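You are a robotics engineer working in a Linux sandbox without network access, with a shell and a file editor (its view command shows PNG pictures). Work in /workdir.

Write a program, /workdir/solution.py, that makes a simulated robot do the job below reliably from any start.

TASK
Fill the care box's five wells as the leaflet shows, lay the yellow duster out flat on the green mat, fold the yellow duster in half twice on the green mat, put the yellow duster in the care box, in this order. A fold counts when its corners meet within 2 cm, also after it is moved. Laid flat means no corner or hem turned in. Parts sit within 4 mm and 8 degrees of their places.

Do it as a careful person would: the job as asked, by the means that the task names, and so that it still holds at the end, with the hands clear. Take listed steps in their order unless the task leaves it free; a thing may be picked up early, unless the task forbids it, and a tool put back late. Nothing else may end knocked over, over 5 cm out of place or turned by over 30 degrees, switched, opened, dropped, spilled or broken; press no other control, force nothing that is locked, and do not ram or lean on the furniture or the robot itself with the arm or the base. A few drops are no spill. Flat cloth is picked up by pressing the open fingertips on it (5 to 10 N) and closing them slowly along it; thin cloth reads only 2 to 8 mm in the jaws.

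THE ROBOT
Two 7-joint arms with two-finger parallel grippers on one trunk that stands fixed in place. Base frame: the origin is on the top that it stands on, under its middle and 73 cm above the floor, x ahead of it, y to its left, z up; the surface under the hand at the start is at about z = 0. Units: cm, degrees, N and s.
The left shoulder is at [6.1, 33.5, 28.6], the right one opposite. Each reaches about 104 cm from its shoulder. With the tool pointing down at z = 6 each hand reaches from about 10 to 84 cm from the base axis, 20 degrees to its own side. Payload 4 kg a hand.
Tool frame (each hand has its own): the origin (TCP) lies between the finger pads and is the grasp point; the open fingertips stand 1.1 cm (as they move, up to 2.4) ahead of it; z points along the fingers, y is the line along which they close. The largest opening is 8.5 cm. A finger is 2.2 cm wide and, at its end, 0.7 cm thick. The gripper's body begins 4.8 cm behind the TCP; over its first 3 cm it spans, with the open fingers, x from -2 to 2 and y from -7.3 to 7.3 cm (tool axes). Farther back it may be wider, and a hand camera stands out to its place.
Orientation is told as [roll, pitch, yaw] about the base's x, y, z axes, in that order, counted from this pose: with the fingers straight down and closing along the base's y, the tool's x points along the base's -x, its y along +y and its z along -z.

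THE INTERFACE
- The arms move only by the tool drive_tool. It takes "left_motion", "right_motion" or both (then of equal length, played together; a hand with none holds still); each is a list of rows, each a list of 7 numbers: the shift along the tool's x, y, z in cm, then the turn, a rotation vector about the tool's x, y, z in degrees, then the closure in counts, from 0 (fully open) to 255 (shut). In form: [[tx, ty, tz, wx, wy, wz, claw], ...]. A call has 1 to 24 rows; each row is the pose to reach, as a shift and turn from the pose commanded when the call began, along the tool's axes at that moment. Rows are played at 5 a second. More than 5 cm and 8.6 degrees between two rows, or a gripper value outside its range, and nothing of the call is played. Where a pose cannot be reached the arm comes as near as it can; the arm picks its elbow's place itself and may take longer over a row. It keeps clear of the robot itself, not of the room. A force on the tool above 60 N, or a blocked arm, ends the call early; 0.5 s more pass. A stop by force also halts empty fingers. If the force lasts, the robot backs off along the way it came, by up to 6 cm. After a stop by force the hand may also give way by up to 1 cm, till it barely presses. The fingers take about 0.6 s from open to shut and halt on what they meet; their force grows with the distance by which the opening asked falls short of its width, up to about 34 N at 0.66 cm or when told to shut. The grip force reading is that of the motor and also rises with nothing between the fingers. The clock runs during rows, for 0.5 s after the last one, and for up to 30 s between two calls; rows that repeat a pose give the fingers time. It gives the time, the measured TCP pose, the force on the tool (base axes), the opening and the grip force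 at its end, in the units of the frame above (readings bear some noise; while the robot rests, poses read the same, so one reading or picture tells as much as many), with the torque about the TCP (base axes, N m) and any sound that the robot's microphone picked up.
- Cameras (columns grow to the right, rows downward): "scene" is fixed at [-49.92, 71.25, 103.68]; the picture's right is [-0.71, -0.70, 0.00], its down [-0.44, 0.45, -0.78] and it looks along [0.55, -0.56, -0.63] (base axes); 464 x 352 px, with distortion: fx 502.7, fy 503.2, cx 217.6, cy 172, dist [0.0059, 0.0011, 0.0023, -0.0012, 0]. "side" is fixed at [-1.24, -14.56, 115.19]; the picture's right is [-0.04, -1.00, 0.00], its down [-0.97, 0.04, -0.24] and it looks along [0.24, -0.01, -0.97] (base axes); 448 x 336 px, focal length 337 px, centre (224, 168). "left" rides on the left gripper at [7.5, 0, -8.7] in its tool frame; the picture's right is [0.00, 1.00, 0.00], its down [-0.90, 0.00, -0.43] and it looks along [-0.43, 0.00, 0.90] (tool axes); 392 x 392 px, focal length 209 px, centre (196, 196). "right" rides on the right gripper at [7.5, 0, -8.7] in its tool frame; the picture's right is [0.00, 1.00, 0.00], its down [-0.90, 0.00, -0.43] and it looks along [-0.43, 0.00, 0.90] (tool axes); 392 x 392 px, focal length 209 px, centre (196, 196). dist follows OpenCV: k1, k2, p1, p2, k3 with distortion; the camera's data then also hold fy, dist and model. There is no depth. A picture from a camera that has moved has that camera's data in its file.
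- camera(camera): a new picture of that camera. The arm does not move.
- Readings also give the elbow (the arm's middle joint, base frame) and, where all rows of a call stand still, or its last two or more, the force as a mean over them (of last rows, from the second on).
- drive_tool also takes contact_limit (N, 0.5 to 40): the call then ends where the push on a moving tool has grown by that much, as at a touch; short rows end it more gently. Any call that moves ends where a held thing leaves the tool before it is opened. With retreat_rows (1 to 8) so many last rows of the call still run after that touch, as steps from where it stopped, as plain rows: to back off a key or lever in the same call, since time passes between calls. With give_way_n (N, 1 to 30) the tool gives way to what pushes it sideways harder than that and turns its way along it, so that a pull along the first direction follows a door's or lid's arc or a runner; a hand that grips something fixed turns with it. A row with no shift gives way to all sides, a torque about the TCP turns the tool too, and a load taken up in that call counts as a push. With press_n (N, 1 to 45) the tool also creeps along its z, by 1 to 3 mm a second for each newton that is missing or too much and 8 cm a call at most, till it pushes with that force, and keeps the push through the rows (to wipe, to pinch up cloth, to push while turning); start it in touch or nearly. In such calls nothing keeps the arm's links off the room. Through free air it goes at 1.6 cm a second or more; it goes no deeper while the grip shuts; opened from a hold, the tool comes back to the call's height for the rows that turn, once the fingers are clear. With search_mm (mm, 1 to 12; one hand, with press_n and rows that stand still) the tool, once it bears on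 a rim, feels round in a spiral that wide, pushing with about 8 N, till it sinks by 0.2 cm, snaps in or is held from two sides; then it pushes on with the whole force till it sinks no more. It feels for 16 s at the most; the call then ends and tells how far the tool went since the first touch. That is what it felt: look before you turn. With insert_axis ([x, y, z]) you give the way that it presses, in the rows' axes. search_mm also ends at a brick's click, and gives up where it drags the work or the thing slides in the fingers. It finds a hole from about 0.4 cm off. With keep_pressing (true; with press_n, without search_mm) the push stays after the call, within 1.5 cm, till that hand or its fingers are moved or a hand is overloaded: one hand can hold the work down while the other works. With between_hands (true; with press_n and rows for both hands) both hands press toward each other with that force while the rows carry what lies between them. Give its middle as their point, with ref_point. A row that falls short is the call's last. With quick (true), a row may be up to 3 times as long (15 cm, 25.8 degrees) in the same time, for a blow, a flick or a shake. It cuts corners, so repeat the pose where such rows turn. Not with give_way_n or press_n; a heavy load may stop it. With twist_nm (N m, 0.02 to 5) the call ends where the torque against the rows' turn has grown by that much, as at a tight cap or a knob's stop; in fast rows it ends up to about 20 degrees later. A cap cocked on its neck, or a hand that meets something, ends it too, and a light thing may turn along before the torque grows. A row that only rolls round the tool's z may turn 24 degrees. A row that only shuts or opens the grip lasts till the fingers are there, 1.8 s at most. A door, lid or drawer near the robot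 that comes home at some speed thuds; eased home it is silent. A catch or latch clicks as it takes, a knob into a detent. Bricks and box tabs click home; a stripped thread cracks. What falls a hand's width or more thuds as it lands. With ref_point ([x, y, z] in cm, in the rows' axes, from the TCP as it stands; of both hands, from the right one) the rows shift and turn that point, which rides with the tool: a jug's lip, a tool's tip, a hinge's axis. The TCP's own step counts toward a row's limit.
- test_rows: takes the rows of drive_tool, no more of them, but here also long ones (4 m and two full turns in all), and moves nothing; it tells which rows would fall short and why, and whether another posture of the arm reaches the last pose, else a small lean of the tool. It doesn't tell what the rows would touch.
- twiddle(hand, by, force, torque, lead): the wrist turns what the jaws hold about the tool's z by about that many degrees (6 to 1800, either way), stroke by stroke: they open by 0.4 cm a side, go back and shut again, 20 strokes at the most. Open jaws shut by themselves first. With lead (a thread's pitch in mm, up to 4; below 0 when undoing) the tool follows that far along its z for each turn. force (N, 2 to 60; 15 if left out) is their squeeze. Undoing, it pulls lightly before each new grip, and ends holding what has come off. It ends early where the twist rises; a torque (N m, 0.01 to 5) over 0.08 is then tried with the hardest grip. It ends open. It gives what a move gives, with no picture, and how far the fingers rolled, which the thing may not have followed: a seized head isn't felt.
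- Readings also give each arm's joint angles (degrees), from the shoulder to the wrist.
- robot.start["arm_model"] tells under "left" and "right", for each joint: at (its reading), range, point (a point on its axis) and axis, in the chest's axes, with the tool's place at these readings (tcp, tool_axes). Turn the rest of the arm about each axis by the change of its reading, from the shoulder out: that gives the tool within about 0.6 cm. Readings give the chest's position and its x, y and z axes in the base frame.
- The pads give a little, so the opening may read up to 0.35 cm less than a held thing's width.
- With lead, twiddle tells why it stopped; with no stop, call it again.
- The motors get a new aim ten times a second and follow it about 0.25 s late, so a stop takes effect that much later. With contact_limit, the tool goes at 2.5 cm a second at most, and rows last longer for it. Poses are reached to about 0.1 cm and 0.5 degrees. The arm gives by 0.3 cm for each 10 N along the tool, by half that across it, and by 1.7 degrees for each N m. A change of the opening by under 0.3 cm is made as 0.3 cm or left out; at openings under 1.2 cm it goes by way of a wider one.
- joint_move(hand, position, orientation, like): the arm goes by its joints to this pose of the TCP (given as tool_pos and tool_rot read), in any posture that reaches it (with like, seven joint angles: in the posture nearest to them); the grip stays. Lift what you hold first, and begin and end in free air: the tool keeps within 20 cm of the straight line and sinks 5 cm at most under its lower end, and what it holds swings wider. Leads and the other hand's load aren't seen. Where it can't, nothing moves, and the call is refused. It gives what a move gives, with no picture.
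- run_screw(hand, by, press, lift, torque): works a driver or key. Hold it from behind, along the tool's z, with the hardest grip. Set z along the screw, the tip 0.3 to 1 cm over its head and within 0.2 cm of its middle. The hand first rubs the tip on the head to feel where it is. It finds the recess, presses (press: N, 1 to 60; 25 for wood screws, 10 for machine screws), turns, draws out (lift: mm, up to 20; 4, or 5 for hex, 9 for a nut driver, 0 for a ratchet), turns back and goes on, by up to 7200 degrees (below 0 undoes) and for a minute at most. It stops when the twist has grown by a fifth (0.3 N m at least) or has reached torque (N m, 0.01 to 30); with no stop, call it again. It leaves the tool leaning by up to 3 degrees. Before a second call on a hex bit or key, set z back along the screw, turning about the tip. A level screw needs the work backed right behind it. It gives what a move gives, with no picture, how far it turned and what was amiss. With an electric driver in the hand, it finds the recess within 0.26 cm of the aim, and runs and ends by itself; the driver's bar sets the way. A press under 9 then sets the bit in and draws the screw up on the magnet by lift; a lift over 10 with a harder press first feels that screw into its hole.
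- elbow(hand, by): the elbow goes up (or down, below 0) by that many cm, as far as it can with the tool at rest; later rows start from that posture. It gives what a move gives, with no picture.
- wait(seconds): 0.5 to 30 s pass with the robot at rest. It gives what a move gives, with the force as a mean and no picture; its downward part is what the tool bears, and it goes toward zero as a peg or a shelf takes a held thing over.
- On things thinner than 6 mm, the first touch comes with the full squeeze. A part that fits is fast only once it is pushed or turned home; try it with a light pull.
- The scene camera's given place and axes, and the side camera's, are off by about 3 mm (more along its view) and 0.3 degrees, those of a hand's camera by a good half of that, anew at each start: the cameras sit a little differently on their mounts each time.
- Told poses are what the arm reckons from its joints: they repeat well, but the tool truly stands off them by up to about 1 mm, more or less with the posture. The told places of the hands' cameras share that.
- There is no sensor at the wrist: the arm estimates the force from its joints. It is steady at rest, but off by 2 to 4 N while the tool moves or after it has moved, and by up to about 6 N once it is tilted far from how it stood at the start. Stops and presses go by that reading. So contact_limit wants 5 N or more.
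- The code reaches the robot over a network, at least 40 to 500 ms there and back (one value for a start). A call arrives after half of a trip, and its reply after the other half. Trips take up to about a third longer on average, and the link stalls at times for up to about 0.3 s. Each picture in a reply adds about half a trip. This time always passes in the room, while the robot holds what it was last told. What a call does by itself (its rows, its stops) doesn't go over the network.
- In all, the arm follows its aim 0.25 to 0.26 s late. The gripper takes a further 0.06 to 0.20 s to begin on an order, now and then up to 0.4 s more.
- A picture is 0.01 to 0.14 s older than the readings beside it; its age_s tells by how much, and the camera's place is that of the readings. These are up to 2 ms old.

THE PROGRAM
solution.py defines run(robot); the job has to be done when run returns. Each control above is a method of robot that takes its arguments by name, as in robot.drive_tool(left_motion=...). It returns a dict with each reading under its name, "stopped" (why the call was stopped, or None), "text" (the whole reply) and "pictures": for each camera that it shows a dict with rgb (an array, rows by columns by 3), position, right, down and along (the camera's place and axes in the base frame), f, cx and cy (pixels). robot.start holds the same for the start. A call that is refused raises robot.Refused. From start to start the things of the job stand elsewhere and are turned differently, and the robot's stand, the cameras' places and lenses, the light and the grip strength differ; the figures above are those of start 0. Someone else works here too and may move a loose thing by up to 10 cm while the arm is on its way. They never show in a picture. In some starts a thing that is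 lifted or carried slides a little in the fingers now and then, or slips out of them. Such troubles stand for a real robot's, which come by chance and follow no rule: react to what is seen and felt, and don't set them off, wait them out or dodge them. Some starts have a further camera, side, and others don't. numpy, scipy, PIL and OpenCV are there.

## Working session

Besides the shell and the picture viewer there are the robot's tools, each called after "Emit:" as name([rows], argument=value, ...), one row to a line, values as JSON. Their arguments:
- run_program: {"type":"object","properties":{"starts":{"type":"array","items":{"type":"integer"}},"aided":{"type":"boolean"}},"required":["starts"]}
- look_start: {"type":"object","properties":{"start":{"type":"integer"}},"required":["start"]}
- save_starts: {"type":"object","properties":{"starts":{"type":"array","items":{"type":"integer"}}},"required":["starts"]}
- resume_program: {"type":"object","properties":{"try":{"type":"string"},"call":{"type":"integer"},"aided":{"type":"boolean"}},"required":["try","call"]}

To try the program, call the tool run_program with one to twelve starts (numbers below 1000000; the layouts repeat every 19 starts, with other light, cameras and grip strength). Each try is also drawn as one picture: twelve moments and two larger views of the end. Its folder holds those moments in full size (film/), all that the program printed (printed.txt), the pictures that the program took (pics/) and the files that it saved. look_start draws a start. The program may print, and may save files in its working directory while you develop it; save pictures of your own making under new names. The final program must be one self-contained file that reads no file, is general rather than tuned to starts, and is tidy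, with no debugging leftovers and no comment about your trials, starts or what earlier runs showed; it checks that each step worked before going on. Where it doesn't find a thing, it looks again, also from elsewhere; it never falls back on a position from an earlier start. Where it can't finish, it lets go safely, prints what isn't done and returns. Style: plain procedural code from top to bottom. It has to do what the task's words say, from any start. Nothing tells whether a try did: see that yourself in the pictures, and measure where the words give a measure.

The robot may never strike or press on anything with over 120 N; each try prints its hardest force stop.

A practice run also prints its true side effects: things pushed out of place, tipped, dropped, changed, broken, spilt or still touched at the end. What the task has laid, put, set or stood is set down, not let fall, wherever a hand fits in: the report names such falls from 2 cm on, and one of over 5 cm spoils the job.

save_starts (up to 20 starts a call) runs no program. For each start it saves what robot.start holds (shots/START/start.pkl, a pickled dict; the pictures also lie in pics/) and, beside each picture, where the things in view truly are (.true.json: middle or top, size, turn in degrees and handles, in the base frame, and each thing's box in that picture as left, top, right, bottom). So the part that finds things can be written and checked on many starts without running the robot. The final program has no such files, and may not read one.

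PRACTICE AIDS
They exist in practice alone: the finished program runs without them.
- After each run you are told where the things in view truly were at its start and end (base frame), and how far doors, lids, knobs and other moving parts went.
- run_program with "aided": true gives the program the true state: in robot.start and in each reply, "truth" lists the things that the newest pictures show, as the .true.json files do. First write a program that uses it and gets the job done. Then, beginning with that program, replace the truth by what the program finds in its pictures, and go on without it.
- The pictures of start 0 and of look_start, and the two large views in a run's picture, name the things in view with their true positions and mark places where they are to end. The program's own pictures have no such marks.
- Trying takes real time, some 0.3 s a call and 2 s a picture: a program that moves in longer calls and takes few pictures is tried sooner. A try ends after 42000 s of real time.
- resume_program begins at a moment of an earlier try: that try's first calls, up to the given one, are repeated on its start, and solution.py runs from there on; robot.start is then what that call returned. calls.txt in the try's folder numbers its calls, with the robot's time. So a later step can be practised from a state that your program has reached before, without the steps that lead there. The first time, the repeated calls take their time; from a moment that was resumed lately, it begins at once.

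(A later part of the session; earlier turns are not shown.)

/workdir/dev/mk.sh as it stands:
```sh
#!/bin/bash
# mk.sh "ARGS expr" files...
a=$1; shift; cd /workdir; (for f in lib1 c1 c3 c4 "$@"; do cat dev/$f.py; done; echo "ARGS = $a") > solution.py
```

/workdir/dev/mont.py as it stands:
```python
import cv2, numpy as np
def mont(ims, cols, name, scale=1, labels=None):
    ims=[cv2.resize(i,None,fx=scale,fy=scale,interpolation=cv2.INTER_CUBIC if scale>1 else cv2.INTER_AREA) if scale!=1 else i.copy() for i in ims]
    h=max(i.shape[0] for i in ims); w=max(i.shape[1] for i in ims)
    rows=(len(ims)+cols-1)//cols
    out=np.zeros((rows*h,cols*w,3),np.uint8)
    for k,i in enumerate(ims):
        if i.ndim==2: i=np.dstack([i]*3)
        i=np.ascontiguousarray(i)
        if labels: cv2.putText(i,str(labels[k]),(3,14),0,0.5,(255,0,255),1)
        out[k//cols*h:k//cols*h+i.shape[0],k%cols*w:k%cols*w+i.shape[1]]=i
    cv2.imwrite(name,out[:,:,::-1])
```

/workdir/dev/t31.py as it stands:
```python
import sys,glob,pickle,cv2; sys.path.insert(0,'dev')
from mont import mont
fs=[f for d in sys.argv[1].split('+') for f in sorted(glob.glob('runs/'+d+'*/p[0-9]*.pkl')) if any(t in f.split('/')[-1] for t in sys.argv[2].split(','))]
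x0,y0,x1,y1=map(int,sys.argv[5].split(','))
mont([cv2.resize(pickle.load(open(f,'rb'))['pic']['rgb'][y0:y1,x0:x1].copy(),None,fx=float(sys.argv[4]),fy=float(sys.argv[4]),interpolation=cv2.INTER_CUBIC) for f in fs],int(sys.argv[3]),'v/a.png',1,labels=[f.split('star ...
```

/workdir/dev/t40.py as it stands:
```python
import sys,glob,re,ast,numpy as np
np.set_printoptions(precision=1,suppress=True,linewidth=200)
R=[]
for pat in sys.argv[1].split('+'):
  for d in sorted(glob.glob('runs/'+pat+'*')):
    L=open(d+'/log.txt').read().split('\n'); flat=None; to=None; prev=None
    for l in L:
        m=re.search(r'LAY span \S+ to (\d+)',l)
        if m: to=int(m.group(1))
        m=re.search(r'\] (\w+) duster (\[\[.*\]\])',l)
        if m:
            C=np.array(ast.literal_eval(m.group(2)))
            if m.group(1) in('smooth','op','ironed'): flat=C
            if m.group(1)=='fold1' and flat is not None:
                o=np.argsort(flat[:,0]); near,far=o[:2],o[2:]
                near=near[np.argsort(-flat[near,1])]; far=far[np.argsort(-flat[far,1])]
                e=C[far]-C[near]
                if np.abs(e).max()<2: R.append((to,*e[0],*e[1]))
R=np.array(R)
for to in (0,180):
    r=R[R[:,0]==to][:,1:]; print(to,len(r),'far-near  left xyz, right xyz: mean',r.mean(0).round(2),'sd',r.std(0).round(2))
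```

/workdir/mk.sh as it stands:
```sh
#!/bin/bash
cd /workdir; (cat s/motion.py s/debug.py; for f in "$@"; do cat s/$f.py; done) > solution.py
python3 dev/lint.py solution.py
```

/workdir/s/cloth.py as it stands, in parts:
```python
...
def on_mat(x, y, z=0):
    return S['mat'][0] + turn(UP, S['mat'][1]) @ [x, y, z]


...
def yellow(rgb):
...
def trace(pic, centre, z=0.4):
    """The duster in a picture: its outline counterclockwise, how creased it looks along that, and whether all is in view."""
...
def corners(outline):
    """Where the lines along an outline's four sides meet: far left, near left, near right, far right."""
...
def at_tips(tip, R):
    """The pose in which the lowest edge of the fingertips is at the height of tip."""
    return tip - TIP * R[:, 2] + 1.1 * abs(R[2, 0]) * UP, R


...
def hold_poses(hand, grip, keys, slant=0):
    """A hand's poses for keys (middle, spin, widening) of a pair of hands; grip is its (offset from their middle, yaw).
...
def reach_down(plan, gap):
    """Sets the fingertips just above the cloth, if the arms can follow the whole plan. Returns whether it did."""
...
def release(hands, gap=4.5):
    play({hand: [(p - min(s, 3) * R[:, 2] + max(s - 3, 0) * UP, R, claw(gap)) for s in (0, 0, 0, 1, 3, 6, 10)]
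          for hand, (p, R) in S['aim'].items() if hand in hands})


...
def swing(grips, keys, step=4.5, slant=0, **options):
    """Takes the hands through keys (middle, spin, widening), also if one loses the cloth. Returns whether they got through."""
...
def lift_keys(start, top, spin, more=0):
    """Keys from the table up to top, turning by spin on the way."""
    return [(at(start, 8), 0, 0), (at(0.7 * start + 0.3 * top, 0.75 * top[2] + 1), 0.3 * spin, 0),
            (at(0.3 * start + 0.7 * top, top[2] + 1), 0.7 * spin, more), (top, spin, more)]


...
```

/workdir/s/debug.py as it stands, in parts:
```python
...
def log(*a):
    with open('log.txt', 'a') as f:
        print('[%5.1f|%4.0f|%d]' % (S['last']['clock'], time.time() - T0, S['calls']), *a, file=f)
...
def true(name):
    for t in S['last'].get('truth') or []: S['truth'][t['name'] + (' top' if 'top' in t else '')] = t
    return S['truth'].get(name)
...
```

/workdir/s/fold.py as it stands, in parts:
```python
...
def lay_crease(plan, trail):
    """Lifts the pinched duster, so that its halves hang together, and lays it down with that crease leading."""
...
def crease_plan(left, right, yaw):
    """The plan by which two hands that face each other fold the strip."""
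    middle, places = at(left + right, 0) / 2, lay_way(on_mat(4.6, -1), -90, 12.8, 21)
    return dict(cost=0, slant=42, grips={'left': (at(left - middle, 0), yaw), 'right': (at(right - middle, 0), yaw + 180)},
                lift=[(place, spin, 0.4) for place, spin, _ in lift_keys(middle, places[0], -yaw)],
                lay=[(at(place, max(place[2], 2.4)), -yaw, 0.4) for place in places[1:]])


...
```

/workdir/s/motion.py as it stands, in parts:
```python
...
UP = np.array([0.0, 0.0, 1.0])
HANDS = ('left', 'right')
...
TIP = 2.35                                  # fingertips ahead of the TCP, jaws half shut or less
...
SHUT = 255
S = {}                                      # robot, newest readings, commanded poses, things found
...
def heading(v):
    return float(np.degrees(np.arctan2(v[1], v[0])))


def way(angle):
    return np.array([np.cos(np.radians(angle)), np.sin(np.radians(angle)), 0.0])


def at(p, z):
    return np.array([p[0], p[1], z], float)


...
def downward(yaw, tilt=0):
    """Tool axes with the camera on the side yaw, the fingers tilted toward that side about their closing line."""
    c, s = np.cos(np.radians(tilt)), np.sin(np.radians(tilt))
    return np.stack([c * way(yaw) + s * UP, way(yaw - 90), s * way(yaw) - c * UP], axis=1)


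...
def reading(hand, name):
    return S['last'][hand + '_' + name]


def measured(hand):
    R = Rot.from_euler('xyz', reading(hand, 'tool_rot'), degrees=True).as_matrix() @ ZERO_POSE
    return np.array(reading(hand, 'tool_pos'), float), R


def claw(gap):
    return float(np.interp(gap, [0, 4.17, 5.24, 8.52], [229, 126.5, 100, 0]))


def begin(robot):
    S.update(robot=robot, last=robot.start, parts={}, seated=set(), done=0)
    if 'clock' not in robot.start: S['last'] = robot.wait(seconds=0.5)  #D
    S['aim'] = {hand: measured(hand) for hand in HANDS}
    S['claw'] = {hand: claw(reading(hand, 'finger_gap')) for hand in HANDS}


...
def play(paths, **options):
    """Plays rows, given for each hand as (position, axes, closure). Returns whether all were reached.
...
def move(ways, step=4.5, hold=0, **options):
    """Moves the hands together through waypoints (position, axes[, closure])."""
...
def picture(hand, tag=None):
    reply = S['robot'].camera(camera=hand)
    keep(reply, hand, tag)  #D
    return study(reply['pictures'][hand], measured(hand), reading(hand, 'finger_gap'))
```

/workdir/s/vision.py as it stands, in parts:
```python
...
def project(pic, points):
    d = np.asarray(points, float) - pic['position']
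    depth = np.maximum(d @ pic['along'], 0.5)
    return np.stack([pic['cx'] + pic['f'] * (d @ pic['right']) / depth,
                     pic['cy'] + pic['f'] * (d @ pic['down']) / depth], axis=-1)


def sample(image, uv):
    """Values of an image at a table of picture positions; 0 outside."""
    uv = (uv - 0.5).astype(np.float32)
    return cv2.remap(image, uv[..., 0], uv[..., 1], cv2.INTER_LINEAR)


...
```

```bash
cd /workdir; python3 dev/t40.py 047; python3 dev/t40.py 045+046; cat > s/x12.py <<'EOF'


def tip_ahead(gap):
    return np.sqrt(5.7 ** 2 - (gap / 2 - 0.6) ** 2) - 3.3


def tip_of(hand):
    p, R = measured(hand)
    return p + TIP * R[:, 2]


def big_pinch(hand, gap, force, rows=8):
    p, R = S['aim'][hand]
    gaps = [gap] * 3 + list(np.linspace(gap, 0, rows + 1)[1:]) + [0]
    play({hand: [(p - (tip_ahead(g) - tip_ahead(gap)) * R[:, 2], R, claw(g) if g > 0 else SHUT) for g in gaps]}, press_n=force)
    first = reading(hand, 'finger_gap')
    play({hand: [(measured(hand)[0] + z * UP, S['aim'][hand][1], SHUT) for z in (0.2, 0.2, 0.7, 1.4, 2.2, 2.2)]})
    log('pinched', first, reading(hand, 'finger_gap'))


def layers(tag):
    C = np.array(true('yellow duster')['own_corners'])[S['order']]
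    d = max(np.linalg.norm(a - b) for a in C for b in C)
    if d > 12:
        log('%-6s L3-L4' % tag, C[1] - C[0], 'L2-L1', C[2] - C[3], 'z', C[:, 2], 'L3', C[1, :2], 'L2', C[2, :2])
    else:
        m = C - C.mean(axis=0)
        log('%-6s y' % tag, m[:, 1], 'x', m[:, 0], 'z', C[:, 2], 'MAX %.1f' % d, 'D %.2f' % ((m[1, 1] + m[2, 1]) if C[:, 2].max() < 3.5 else -(m[1, 2] + m[2, 2])))


def open_side(pic, tip, yaw):
    steps = np.arange(-12, 4, 0.1)
    places = at(tip, 0.5) + steps[:, None, None] * way(yaw) + np.array([-4.5, -3, 3, 4.5])[:, None] * way(yaw + 90)
    cloth = sample(yellow(pic['rgb'].astype(np.float32)) * pic['open'], project(pic, places)) > 0.5
    return tip + np.median(steps[cloth.argmax(axis=0)[cloth.any(axis=0)]] if cloth.any() else -1.8) * way(yaw)


def du(tag=''):
    if tag in ('hang', 'laid', 'ridge', 'taken', 'carried'): layers(tag)


def trial(outline, bite=4.4, force=6, inset=1.25, tilt=-9, aside=0.4, start=1.8, lift=5, draw=2.2, follow=2.7, zipper=False, wide=6.5, height=1.2, lean=-20, ltilt=-17):
    far_left, near_left, near_right, far_right = corners(outline)
    far, near = (far_left + far_right) / 2, (near_left + near_right) / 2
    yaw = heading(far - near)
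    back, aside = way(yaw), aside * way(yaw + 90)
    left, right, axes = at(far - inset * back + aside, 0.5 + tip_ahead(bite) - tip_ahead(4.4)), at(near + start * back + aside, height), downward(yaw + 180, lean)
    poses = {'left': at_tips(left, downward(yaw, tilt)), 'right': at_tips(right, axes)}
    plan = dict(crease_plan(left, at(near + 1.8 * back + aside, 1.2), yaw), poses=poses)
    assert reach_down(plan, bite)
    move({'right': [(*poses['right'], claw(wide))]}, hold=1)
    big_pinch('left', bite, force)
    layers('pinch'); picture('left', 'ridge_l'); picture('right', 'down_r')
    left, right = tip_of('left'), right + follow * back
    move({'left': [at_tips(at(left + d * back, lift), downward(yaw, ltilt)) for d in (0, draw)],
          'right': [at_tips(right + d * back, axes) for d in (-draw, 0)]}, step=1.5, hold=1)
    left = left + draw * back
    layers('arch')
    hem = at(open_side(picture('right', 'arch'), right, yaw), height) + 1.8 * back
    log('HEM', right, hem)
    if zipper:
        gaps, shares = [4, 2.5, 1.25] + [1.25] * 9, [0] * 4 + list(np.linspace(0.1, 1, 8))
    else:
        gaps, shares = [4, 2.5, 1.3], [0, 0, 0]
    play({'right': [(*at_tips(right + f * (hem - right), axes), c) for f, c in zip(shares + shares[-1:] * 3, [claw(g) for g in gaps + gaps[-1:]] + [SHUT] * 2)]})
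    right = right + shares[-1] * (hem - right)
    log('GAPS', [reading(h, 'finger_gap') for h in HANDS]); picture('right', 'ridge_r')
    lay_crease(crease_plan(left, right, yaw), 90)
    log('GAPS', [reading(h, 'finger_gap') for h in HANDS]); picture('right', 'laid_r')
    release(HANDS, 4)
    layers('free')
    picture('right', 'free_r')


STATES = {87: ([34.5, 28.5], [2, 3, 0, 1]), 88: ([39.5, 33.5], None), 82: ([39.5, 13.5], None)}


def run(robot):
    begin(robot)
    mat, order = STATES[STATE]
    S.update(mat=(at(mat, 0), 0.0), box=(at(mat, 0) + [1.5, -37, 0], 0.0), parts={}, trail=0, order=order)
    try:
        o = trace(picture('left', 'start'), on_mat(4.6, -3))['outline']; layers('start')
        experiment(o)
    finally:
        print(''.join(l.split(']', 1)[1] for l in open('log.txt') if 'LAG' not in l and 'GRIPS' not in l))
EOF
cat > mk12.sh <<'EOF'
#!/bin/bash
cd /workdir; printf '\n\nSTATE = %s\ndef experiment(o):\n    %s\n' "$1" "$2" > s/xe.py
sed -n '/^def obstacles/,/^def well_mouth/p' s/parts.py | head -n -1 > s/xo.py
./mk.sh vision places models xo cloth fold x12 xe
EOF
chmod +x mk12.sh; ./mk12.sh 87 "trial(o, bite=7, start=8, draw=0, follow=0.5, zipper=True)"
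```

```text
0 4 far-near  left xyz, right xyz: mean [ 0.3  0.6 -0.2  0.7  0.3 -0.1] sd [0.1 0.7 0.3 0.1 0.3 0.1]
180 14 far-near  left xyz, right xyz: mean [ 0.5  0.  -0.3  0.5 -0.  -0.1] sd [0.5 0.7 0.4 0.3 0.3 0.3]
0 15 far-near  left xyz, right xyz: mean [ 0.5  0.4 -0.2  0.6  0.1 -0.1] sd [0.2 0.5 0.3 0.2 0.3 0.1]
180 14 far-near  left xyz, right xyz: mean [ 0.3  0.4 -0.5  0.5  0.1 -0.1] sd [0.4 0.5 0.6 0.2 0.3 0.1]
UNDEFINED {'body', 'V', 'clearance'}
```

```bash
cd /workdir; grep -c "0.25)" runs/047_start87/solution.py; grep -n "def fold_once" -A6 runs/047_start87/solution.py | tail -3; cat > mk12.sh <<'EOF'
#!/bin/bash
cd /workdir; printf '\n\nV = {}\nSTATE = %s\ndef experiment(o):\n    %s\n' "$1" "$2" > s/xe.py
./mk.sh vision places models parts cloth fold x12 xe
EOF
./mk12.sh 87 "trial(o, bite=7, start=8, draw=0, follow=0.5, zipper=True)"
```

```text
1
1801-    left, right = ((far + near) / 2 + unit(far - near) * (sense * max(0, SIDE - dist(far, near)) / 2 - 0.25)
1802-                   for far, near in ((far_left, near_left), (far_right, near_right)))
1803-    inward, closing = 2 * unit(right - left), heading(left - right) - 90
```

Emit:
resume_program(try="047_start87", call=98, aided=true)

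```text
start 87: the program ran to its end; ended at 247 s after 19 calls; force stops 0; side effects: none; picture: runs/048_start87/film.png
truly, at the start (base frame, cm): oak oil bottle middle [16.0, -5.3, 5.3], turned 88.0 degrees; beeswax jar middle [9.0, -7.3, 2.4], turned 81.0 degrees; green touch-up pot middle [15.5, -23.0, 2.8], turned 50.0 degrees; blue touch-up pot middle [4.2, 10.0, 2.8], turned -114.0 degrees; cork block middle [7.8, -17.2, 3.5], turned 1.0 degrees; yellow duster middle [21.0, 59.2, 1.7], its own corners [[29.1, 60.4, 0.1], [20.1, 58.9, 0.1], [8.2, 60.8, 0.1], [24.6, 69.7, 0.1]], 31% lying open; green mat top [34.5, 28.5, 0.2], turned -90.0 degrees; care box top [39.1, -8.5, 0.8], turned -90.0 degrees; care box middle [36.0, -8.5, 1.8], turned -90.0 degrees; care leaflet middle [60.4, -14.0, 13.3], turned -90.0 degrees
truly, at the end (base frame, cm): oak oil bottle middle [16.0, -5.3, 5.3], turned 88.0 degrees; beeswax jar middle [9.0, -7.3, 2.4], turned 81.0 degrees; green touch-up pot middle [15.5, -23.0, 2.8], turned 50.0 degrees; blue touch-up pot middle [4.2, 10.0, 2.8], turned -114.0 degrees; cork block middle [7.8, -17.2, 3.5], turned 1.0 degrees; yellow duster middle [37.3, 30.6, 0.7], its own corners [[29.2, 36.9, 0.3], [33.1, 33.3, 0.3], [28.9, 37.1, 0.5], [29.4, 37.1, 0.3]], 26% lying open; green mat top [34.5, 28.5, 0.2], turned -90.0 degrees; care box top [39.1, -8.5, 0.8], turned -90.0 degrees; care box middle [36.0, -8.5, 1.8], turned -90.0 degrees; care leaflet middle [60.4, -14.0, 13.3], turned -90.0 degrees
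 start  L3-L4 [ 0.5 -0.3 -0.1] L2-L1 [ 0.7 -0.2 -0.2] z [0.4 0.3 0.8 1. ] L3 [35.1 41. ] L2 [35.5  9.5]
 pinched 0.41 0.36
 pinch  L3-L4 [ 0.2 -0.2 -0.1] L2-L1 [ 0.4 -0.2 -0.1] z [0.4 0.3 0.8 0.9] L3 [38.  40.5] L2 [39.2 10.4]
 arch   L3-L4 [ 0.2 -0.2 -0.1] L2-L1 [ 0.4 -0.3 -0.1] z [0.4 0.3 0.8 0.9] L3 [38.5 39. ] L2 [39.6 11.8]
 HEM [43.17 25.8   1.2 ] [38.42 25.8   1.2 ]
 GAPS [0.36, 0.41]
 ridge  L3-L4 [0.6 0.2 0. ] L2-L1 [ 0.1  0.1 -0.2] z [0.3 0.3 0.7 0.9] L3 [36.  34.9] L2 [36.6 16.4]
 hang   y [ 1.25  1.05 -0.75 -1.55] x [-0.48 -0.38  0.22  0.62] z [6.1 5.2 5.  5.3] MAX 3.1 D 0.60
 laid   y [ 0.95  0.95  0.75 -2.65] x [-1.35 -0.75 -0.95  3.05] z [0.6 0.4 0.3 0.3] MAX 5.7 D 1.70
 GAPS [0.36, 0.41]
 free   y [ 1.   1.   0.8 -2.8] x [-1.25 -0.75 -0.95  2.95] z [0.5 0.3 0.3 0.3] MAX 5.7 D 1.80
```

```bash
cd /workdir; python3 dev/t31.py 048 ridge,down,arch,laid,free 4 1.3 0,0,392,392; cat runs/048_start87/calls.txt | tail -22
```

```text
96 205.6 s test_rows
97 209.3 s drive_tool
98 209.3 s camera
99 209.4 s camera
100 209.6 s test_rows
101 215.5 s drive_tool
102 216.8 s drive_tool
103 218.0 s drive_tool
104 218.9 s drive_tool
105 225.3 s drive_tool
106 227.0 s drive_tool
107 227.1 s camera
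108 227.2 s camera
109 228.4 s drive_tool
110 228.4 s camera
111 238.6 s drive_tool
112 238.6 s camera
113 241.7 s drive_tool
114 244.2 s drive_tool
115 244.3 s camera
116 246.8 s drive_tool
117 246.9 s camera
```

View /workdir/v/a.png

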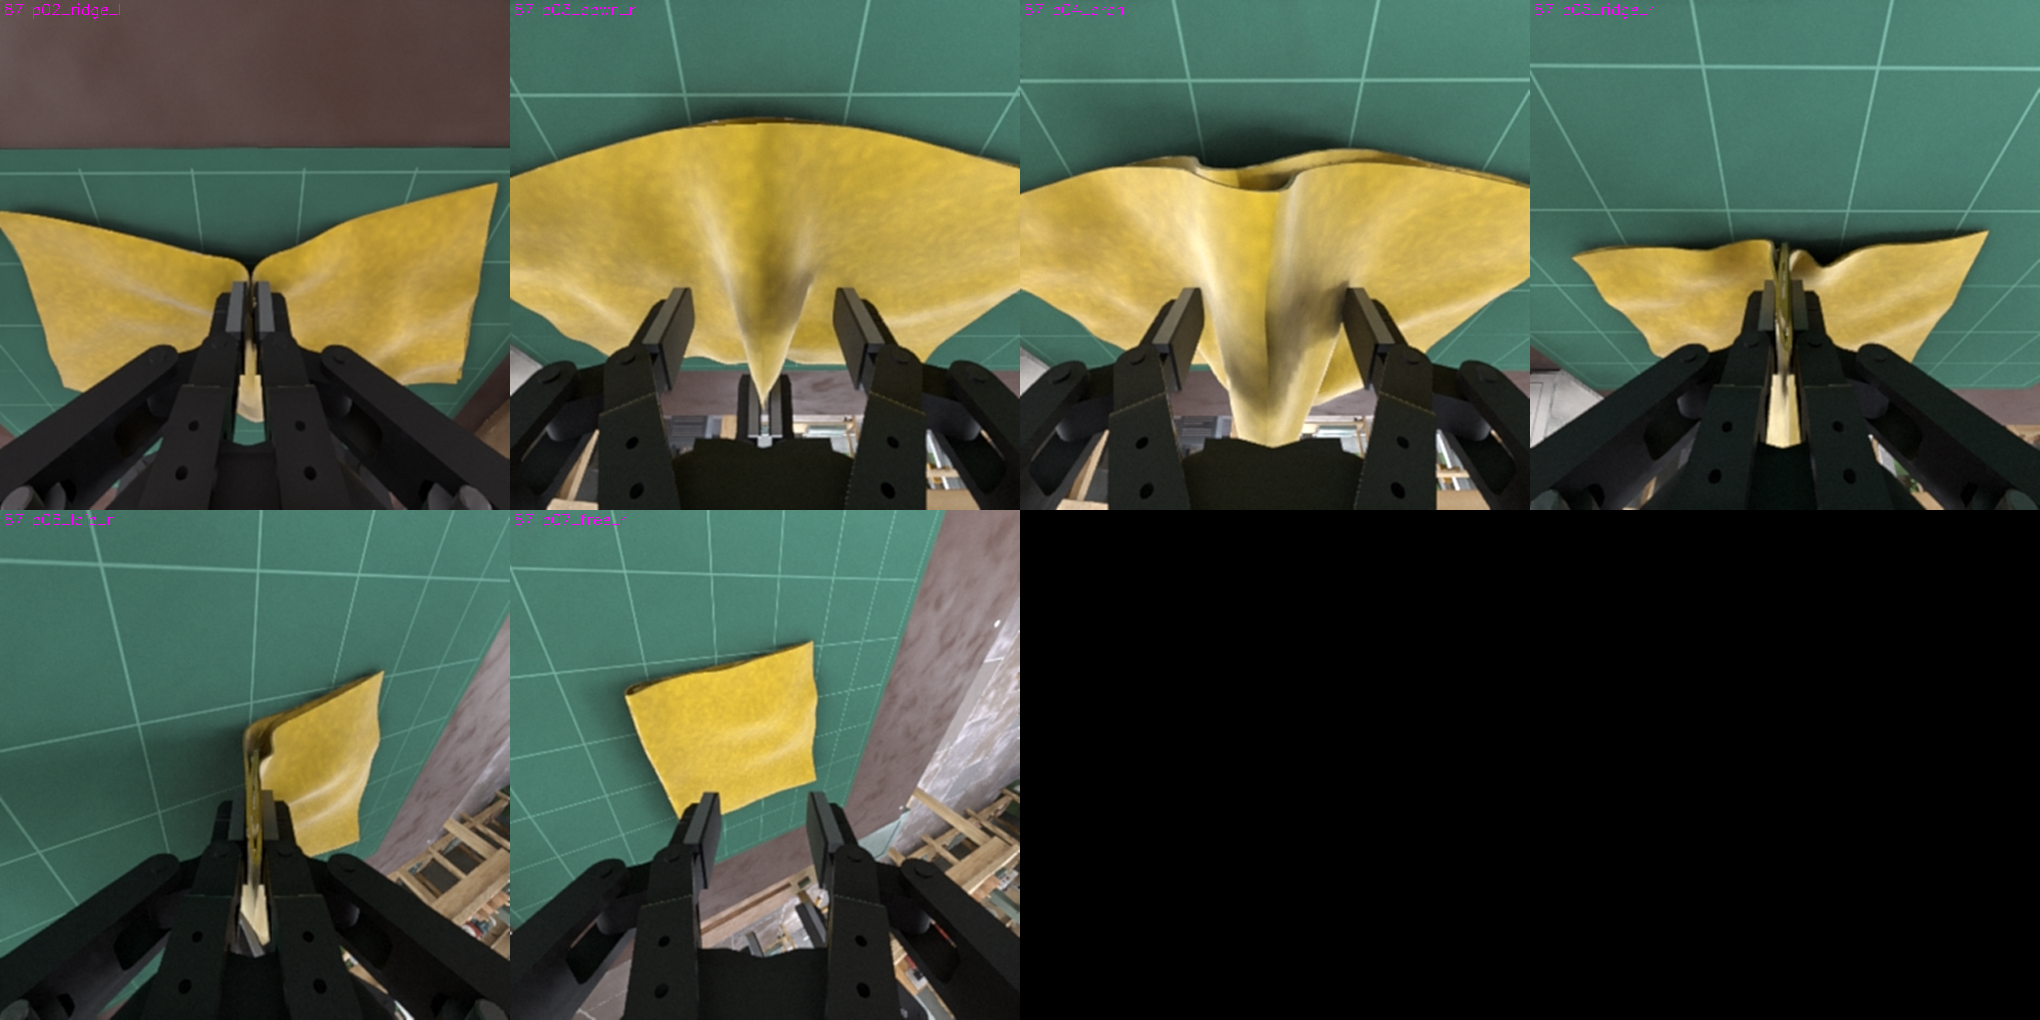

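```bash
cd /workdir; cat >> s/x12.py <<'EOF'


LAY = [(18, 14.5), (17, 12.6), (3, 9), (-5.5, 2.6), (-9, 2.4)]


def crease_plan(left, right, yaw):
    middle, places = at(left + right, 0) / 2, [on_mat(4.6, y, z) for y, z in LAY]
    return dict(cost=0, slant=42, grips={'left': (at(left - middle, 0), yaw), 'right': (at(right - middle, 0), yaw + 180)},
                lift=[(place, spin, 0.4) for place, spin, _ in lift_keys(middle, places[0], -yaw)],
                lay=[(place, -yaw, 0.4) for place in places[1:]])
EOF
./mk12.sh 87 "trial(o, bite=7, start=8, draw=0, follow=0.5, zipper=True)"
```

```text
(no output)
```

Emit:
resume_program(try="047_start87", call=98, aided=true)

```text
start 87: the program ran to its end; ended at 255 s after 19 calls; force stops 0; side effects: none; picture: runs/049_start87/film.png
truly, at the start (base frame, cm): oak oil bottle middle [16.0, -5.3, 5.3], turned 88.0 degrees; beeswax jar middle [9.0, -7.3, 2.4], turned 81.0 degrees; green touch-up pot middle [15.5, -23.0, 2.8], turned 50.0 degrees; blue touch-up pot middle [4.2, 10.0, 2.8], turned -114.0 degrees; cork block middle [7.8, -17.2, 3.5], turned 1.0 degrees; yellow duster middle [21.0, 59.2, 1.7], its own corners [[29.1, 60.4, 0.1], [20.1, 58.9, 0.1], [8.2, 60.8, 0.1], [24.6, 69.7, 0.1]], 31% lying open; green mat top [34.5, 28.5, 0.2], turned -90.0 degrees; care box top [39.1, -8.5, 0.8], turned -90.0 degrees; care box middle [36.0, -8.5, 1.8], turned -90.0 degrees; care leaflet middle [60.4, -14.0, 13.3], turned -90.0 degrees
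truly, at the end (base frame, cm): oak oil bottle middle [16.0, -5.3, 5.3], turned 88.0 degrees; beeswax jar middle [9.0, -7.3, 2.4], turned 81.0 degrees; green touch-up pot middle [15.5, -23.0, 2.8], turned 50.0 degrees; blue touch-up pot middle [4.2, 10.0, 2.8], turned -114.0 degrees; cork block middle [7.8, -17.2, 3.5], turned 1.0 degrees; yellow duster middle [37.3, 22.7, 0.7], its own corners [[28.9, 28.6, 0.3], [30.9, 25.5, 0.3], [28.6, 28.5, 0.8], [29.1, 28.7, 0.6]], 26% lying open; green mat top [34.5, 28.5, 0.2], turned -90.0 degrees; care box top [39.1, -8.5, 0.8], turned -90.0 degrees; care box middle [36.0, -8.5, 1.8], turned -90.0 degrees; care leaflet middle [60.4, -14.0, 13.3], turned -90.0 degrees
 start  L3-L4 [ 0.5 -0.3 -0.1] L2-L1 [ 0.7 -0.2 -0.2] z [0.4 0.3 0.8 1. ] L3 [35.1 41. ] L2 [35.5  9.5]
 pinched 0.6 0.53
 pinch  L3-L4 [ 0.3 -0.2 -0.1] L2-L1 [ 0.4 -0.2 -0.1] z [0.4 0.3 0.8 0.9] L3 [38.1 40.6] L2 [39.  10.3]
 arch   L3-L4 [ 0.2 -0.1 -0.1] L2-L1 [ 0.4 -0.2 -0.1] z [0.4 0.3 0.8 0.9] L3 [38.7 39.1] L2 [39.7 11.7]
 HEM [43.18 25.8   1.2 ] [38.53 25.8   1.2 ]
 GAPS [0.53, 0.43]
 ridge  L3-L4 [ 0.5  0.1 -0.1] L2-L1 [ 0.   0.1 -0.2] z [0.4 0.3 0.8 1. ] L3 [36.3 35.1] L2 [36.3 16.5]
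 hang   y [ 1.5  0.9 -0.8 -1.6] x [-0.18 -0.68  0.23  0.63] z [5.4 4.7 4.4 4.7] MAX 3.3 D 0.50
 laid   y [ 0.57  0.77  0.77 -2.12] x [-0.72 -0.32 -0.52  1.58] z [0.6 0.5 0.3 0.3] MAX 3.6 D 1.55
 GAPS [0.53, 0.43]
 free   y [ 0.67  0.87  0.77 -2.33] x [-0.77 -0.27 -0.48  1.52] z [0.8 0.6 0.3 0.3] MAX 3.8 D 1.65
```

```bash
cd /workdir; sed -n 108,118p runs/049_start87/calls.txt; cat >> s/x12.py <<'EOF'


def lays(variants):
    S['claw'] = {h: SHUT for h in HANDS}
    left, right = tip_of('left'), tip_of('right')
    middle = at(left + right, 0) / 2
    yaw = heading(left - right)
    for k, (name, tiltz, keys, step) in enumerate(variants):
        grips = {'left': (at(left - middle, 0), yaw), 'right': (at(right - middle, 0), yaw + 180)}
        tilted = {'left': (at(left - middle, -tiltz / 2), yaw), 'right': (at(right - middle, tiltz / 2), yaw + 180)}
        keys = [(on_mat(*key[:3]), -yaw + (key[3] if len(key) > 3 else 0), 0.4) for key in keys]
        if k == 0:
            swing(grips, [(p, s, 0.4) for p, s, _ in lift_keys(middle, keys[0][0], keys[0][1])], step=3.2, hold=1)
        else:
            swing(grips, [(on_mat(4.6, -2, 11), -yaw, 0.4), (on_mat(4.6, 5, 15.5), -yaw, 0.4), keys[0]], step=4.5, hold=2)
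        log('---', name); layers('hang')
        ways = {}
        for hand in HANDS:
            ways[hand] = [hold_poses(hand, (tilted if key[0][2] > 6 else grips)[hand], [key], 42)[0] for key in keys[1:]]
        if not move(ways, step=step): log('SHORT LAY')
        layers('laid')
    release(HANDS, 4)
    layers('free')
EOF
python3 - <<'EOF'
import re
s=open('/workdir/s/x12.py').read()
s=s.replace("""        o = trace(picture('left', 'start'), on_mat(4.6, -3))['outline']; layers('start')
""","""        o = trace(picture('left', 'start'), on_mat(4.6, -3))['outline'] if reading('left', 'finger_gap') > 3 else None
""")
open('/workdir/s/x12.py','w').write(s)
EOF
./mk12.sh 87 "lays([('diag', 0, [(0, 16, 14.5), (0, 15.5, 12.8), (8, 7, 9), (5.5, -5.5, 2.6), (4.6, -9, 2.4)], 3.2), ('diag+farlow', 2.5, [(0, 16, 15), (0, 15.5, 13.5), (8, 7, 8.5), (5.5, -5.5, 2.6), (4.6, -9, 2.4)], 3.2), ('farlow', 3, [(4.6, 18, 15), (4.6, 17, 13.5), (4.6, 3, 8), (4.6, -5.5, 2.6), (4.6, -9, 2.4)], 4.8), ('plain', 0, [(4.6, 18, 14.5), (4.6, 17, 12.6), (4.6, 3, 9), (4.6, -5.5, 2.6), (4.6, -9, 2.4)], 3.2)])"
```

```text
108 229.7 s camera
109 230.9 s drive_tool
110 230.9 s camera
111 245.3 s drive_tool
112 245.3 s camera
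113 248.3 s drive_tool
114 251.9 s drive_tool
115 251.9 s camera
116 254.7 s drive_tool
117 254.8 s camera
```

Emit:
resume_program(try="049_start87", call=112, aided=true)

```text
start 87: the program ran to its end; ended at 271 s after 9 calls; force stops 0; side effects: none; picture: runs/050_start87/film.png
truly, at the start (base frame, cm): oak oil bottle middle [16.0, -5.3, 5.3], turned 88.0 degrees; beeswax jar middle [9.0, -7.3, 2.4], turned 81.0 degrees; green touch-up pot middle [15.5, -23.0, 2.8], turned 50.0 degrees; blue touch-up pot middle [4.2, 10.0, 2.8], turned -114.0 degrees; cork block middle [7.8, -17.2, 3.5], turned 1.0 degrees; yellow duster middle [21.0, 59.2, 1.7], its own corners [[29.1, 60.4, 0.1], [20.1, 58.9, 0.1], [8.2, 60.8, 0.1], [24.6, 69.7, 0.1]], 31% lying open; green mat top [34.5, 28.5, 0.2], turned -90.0 degrees; care box top [39.1, -8.5, 0.8], turned -90.0 degrees; care box middle [36.0, -8.5, 1.8], turned -90.0 degrees; care leaflet middle [60.4, -14.0, 13.3], turned -90.0 degrees
truly, at the end (base frame, cm): oak oil bottle middle [16.0, -5.3, 5.3], turned 88.0 degrees; beeswax jar middle [9.0, -7.3, 2.4], turned 81.0 degrees; green touch-up pot middle [15.5, -23.0, 2.8], turned 50.0 degrees; blue touch-up pot middle [4.2, 10.0, 2.8], turned -114.0 degrees; cork block middle [7.8, -17.2, 3.5], turned 1.0 degrees; yellow duster middle [37.2, 22.7, 0.9], its own corners [[31.5, 28.8, 0.6], [31.6, 26.7, 0.3], [28.5, 28.3, 1.5], [28.9, 28.5, 1.2]], 25% lying open; green mat top [34.5, 28.5, 0.2], turned -90.0 degrees; care box top [39.1, -8.5, 0.8], turned -90.0 degrees; care box middle [36.0, -8.5, 1.8], turned -90.0 degrees; care leaflet middle [60.4, -14.0, 13.3], turned -90.0 degrees
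 --- diag
 hang   y [ 1.4  0.9 -0.7 -1.6] x [-0.12 -0.62  0.18  0.57] z [5.3 4.7 4.3 4.6] MAX 3.2 D 0.45
 laid   y [ 0.   0.3  0.  -0.3] x [-0.55 -0.05 -0.45  1.05] z [0.5 0.4 0.3 0.3] MAX 1.6 D 0.30
 --- diag+farlow
 hang   y [ 1.3  1.  -0.5 -1.8] x [ 0.03 -0.67 -0.17  0.83] z [6.3 5.7 5.1 5.2] MAX 3.4 D 0.35
 laid   y [ 0.23  0.32  0.82 -1.38] x [-1.5 -1.1  1.1  1.5] z [1.3 1.2 0.8 0.3] MAX 3.5 D 1.15
 --- farlow
 hang   y [ 1.1  0.9 -0.3 -1.7] x [-0.9 -1.1  0.6  1.4] z [6.  5.5 5.1 6.2] MAX 3.7 D 0.80
 laid   y [ 0.33  0.33  0.62 -1.27] x [-1.35 -1.15  1.15  1.35] z [1.2 1.1 0.3 0.3] MAX 3.3 D 0.95
 --- plain
 hang   y [ 0.98  0.78 -0.22 -1.52] x [-1.07 -0.97  0.73  1.33] z [5.4 4.7 4.6 5.8] MAX 3.5 D 0.95
 laid   y [ 0.1  0.4  0.8 -1.3] x [-1.62 -1.23  1.38  1.48] z [1.4 1.2 0.7 0.3] MAX 3.6 D 1.20
 free   y [ 0.23  0.43  0.73 -1.38] x [-1.62 -1.23  1.38  1.48] z [1.5 1.2 0.6 0.3] MAX 3.7 D 1.15
```

```bash
cd /workdir; cat > dev/t44.py <<'EOF'
import sys,glob,re,ast,numpy as np
np.set_printoptions(precision=1,suppress=True,linewidth=220,floatmode='fixed')
for pat in sys.argv[1].split('+'):
  for d in sorted(glob.glob('runs/'+pat+'*')):
    seq=[]; ops=''
    for l in open(d+'/log.txt'):
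        m=re.search(r'\] (\w+) duster (\[\[.*\]\]) \S+ (\S+)',l)
        if 'UNROLL' in l: ops+='U'
        if 'LAY span' in l: ops+='L'
        if m:
            C=np.array(ast.literal_eval(m.group(2))); t=m.group(1)
            if t in('op','smooth'):
                sides=np.linalg.norm(C-np.roll(C,1,0),axis=1)
                if t=='smooth' and not ops.endswith('U'): ops+='s'
                if sides.min()>24: seq.append('%s[%s]'%(ops,' '.join('%.1f%s'%(C[k,2],'*' if max(sides[k],sides[(k+1)%4])<30.3 else '') for k in range(4)))); ops=''
            if t=='fold1':
                print(d[5:8],d[-2:],' '.join(seq[-3:]),'-> F1',C[:,2]); seq=[]; ops=''
EOF
python3 dev/t44.py 046+047
```

```text
046 69 s[0.2 0.7 0.1 0.1] L[0.4 0.3* 1.8 0.3] s[0.4 0.3 0.6 0.3] -> F1 [0.3 0.5 1.4 1.1]
046 70 UL[1.1* 1.2 0.5 0.3*] s[0.8 1.0 0.1 0.1*] U[0.5 1.0 0.3 0.3] -> F1 [1.2 0.3 0.3 0.3]
046 71 s[0.3 1.0 0.3 0.3] s[0.3 1.1 0.3 0.4] s[0.3 1.0 0.4 0.3] -> F1 [0.3 0.3 0.3 0.5]
046 72 LLL[1.6 0.9 0.3 0.7] s[0.7 0.7 0.3 0.6] -> F1 [0.3 0.3 0.5 1.0]
046 73 L[0.3* 0.3 0.3 2.4*] LL[0.3 0.3 0.3 3.0*] s[0.3 0.3 0.3 1.9] -> F1 [0.4 0.3 0.6 2.4]
046 74 LL[0.3 0.6* 0.3* 0.3] s[0.3 1.1 0.3 0.3] -> F1 [0.3 0.3 0.4 0.4]
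046 75 U[0.3 0.5 0.1 0.1] s[0.3 0.5 0.3 0.3] s[0.3 0.5 0.3 0.3] -> F1 [0.3 0.7 0.3 0.3]
046 76 s[0.6 0.3 0.3 0.3*] LLL[0.3 0.3 0.3 0.3] s[0.3 0.3 0.3 0.3] -> F1 [0.4 0.3 0.3 0.5]
046 77 L[0.3 0.3 0.3* 0.3*] L[0.3 0.3 0.3 0.3] s[0.3 0.3 0.3 0.3] -> F1 [0.3 0.5 0.3 0.3]
046 78 s[0.5 0.3 1.0 0.3] s[0.5 0.3 0.8 0.1] s[0.3 0.3 1.2 0.3] -> F1 [0.5 0.3 0.3 0.3]
046 79 LLL[0.3 0.3* 0.4* 1.1] s[0.3 0.3 0.3 1.2] -> F1 [0.3 0.4 0.3 0.3]
046 80 U[0.3 0.7 0.3 1.0] s[0.3 0.8 0.1 0.9] s[0.3 0.7 0.3 0.9] -> F1 [0.3 0.9 0.4 0.3]
047 81 LLL[0.3 1.0* 0.3 0.3] L[0.9 0.6 0.3* 0.4] s[0.6 0.4 0.3 0.3] -> F1 [0.3 0.4 0.5 0.5]
047 81 LLL[1.0 0.3 1.2 2.2] s[0.9 0.3 1.0 2.7] s[0.7 0.3 1.1 1.5] -> F1 [0.3 0.4 1.4 0.3]
047 82 LL[0.3 0.3 0.3 0.3] s[0.3 0.3 0.3 0.3] -> F1 [0.5 0.3 0.3 0.3]
047 82 LL[1.4 0.3 0.3 0.4] s[0.8 0.3 0.3 0.3] -> F1 [0.9 0.4 0.3 0.3]
047 83 s[1.5 0.3 0.3 1.4*] U[1.5 0.3 0.3 1.4*] s[1.4 0.3 0.3 1.6] -> F1 [0.3 0.3 0.3 0.3]
047 83 L[1.4* 0.3 0.3 1.3*] s[1.3 0.3 0.3 1.4] -> F1 [0.3 0.7 0.3 0.3]
047 84 LLL[1.1 1.4* 2.1* 0.3] s[0.6 1.1 0.3 0.3] -> F1 [0.3 1.2 0.5 0.5]
047 85 L[0.4 0.3 0.3 0.3] s[0.3 0.3 0.3 0.3] s[0.3 0.3 0.3 0.3] -> F1 [0.6 0.4 0.3 0.3]
047 85 s[1.0 1.7* 0.3 0.3] U[1.0 1.5* 0.3 0.3] s[0.8 1.5 0.3 0.3] -> F1 [0.3 1.8 0.3 0.3]
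047 86 s[0.4 0.3* 0.3 0.3] L[0.5* 2.2* 0.3 0.3] s[0.4 1.4 0.6 0.3] -> F1 [0.6 0.3 1.0 0.5]
047 87 LL[0.3 0.6 0.3 0.1] s[0.2 0.6 0.3 0.1] s[0.3 0.6 0.3 0.3] -> F1 [0.8 1.0 0.4 0.3]
047 87 L[0.3 0.3 0.3 0.4] s[0.3 0.3 0.3 0.1] s[0.4 0.3 0.3 0.3] -> F1 [0.3 0.4 0.5 0.5]
047 88 LLL[0.3 0.6 0.5 0.5] s[0.3 0.5 0.6 0.3] -> F1 [0.4 0.3 0.7 0.4]
047 89 s[0.3 0.3 0.3 0.3*] L[0.3 0.5 0.3 0.3] s[0.3 0.3 0.3 0.3] -> F1 [0.9 0.3 0.3 1.5]
047 90 LL[0.3 1.6 1.0* 0.3*] L[0.3 1.3 0.3 0.8] s[0.3 1.0 0.3 0.7] -> F1 [0.4 1.1 0.3 0.3]
047 90 LLL[0.4 0.3 0.3 1.1] s[0.3 0.3 0.3 1.0] -> F1 [0.3 0.4 0.3 0.3]
047 91 s[0.1 0.1 0.4 0.3*] LL[0.3 0.3 0.7 0.3] s[0.3 0.3 0.6 0.3] -> F1 [0.4 0.5 0.3 0.5]
047 92 LL[0.4 0.6* 0.3* 0.6] s[0.3 0.3 0.3 0.6] -> F1 [0.3 0.3 0.3 1.0]
047 92 L[0.7 0.3 0.3 0.4] s[0.6 0.3 0.3 0.4] -> F1 [0.4 0.3 0.4 0.8]
```

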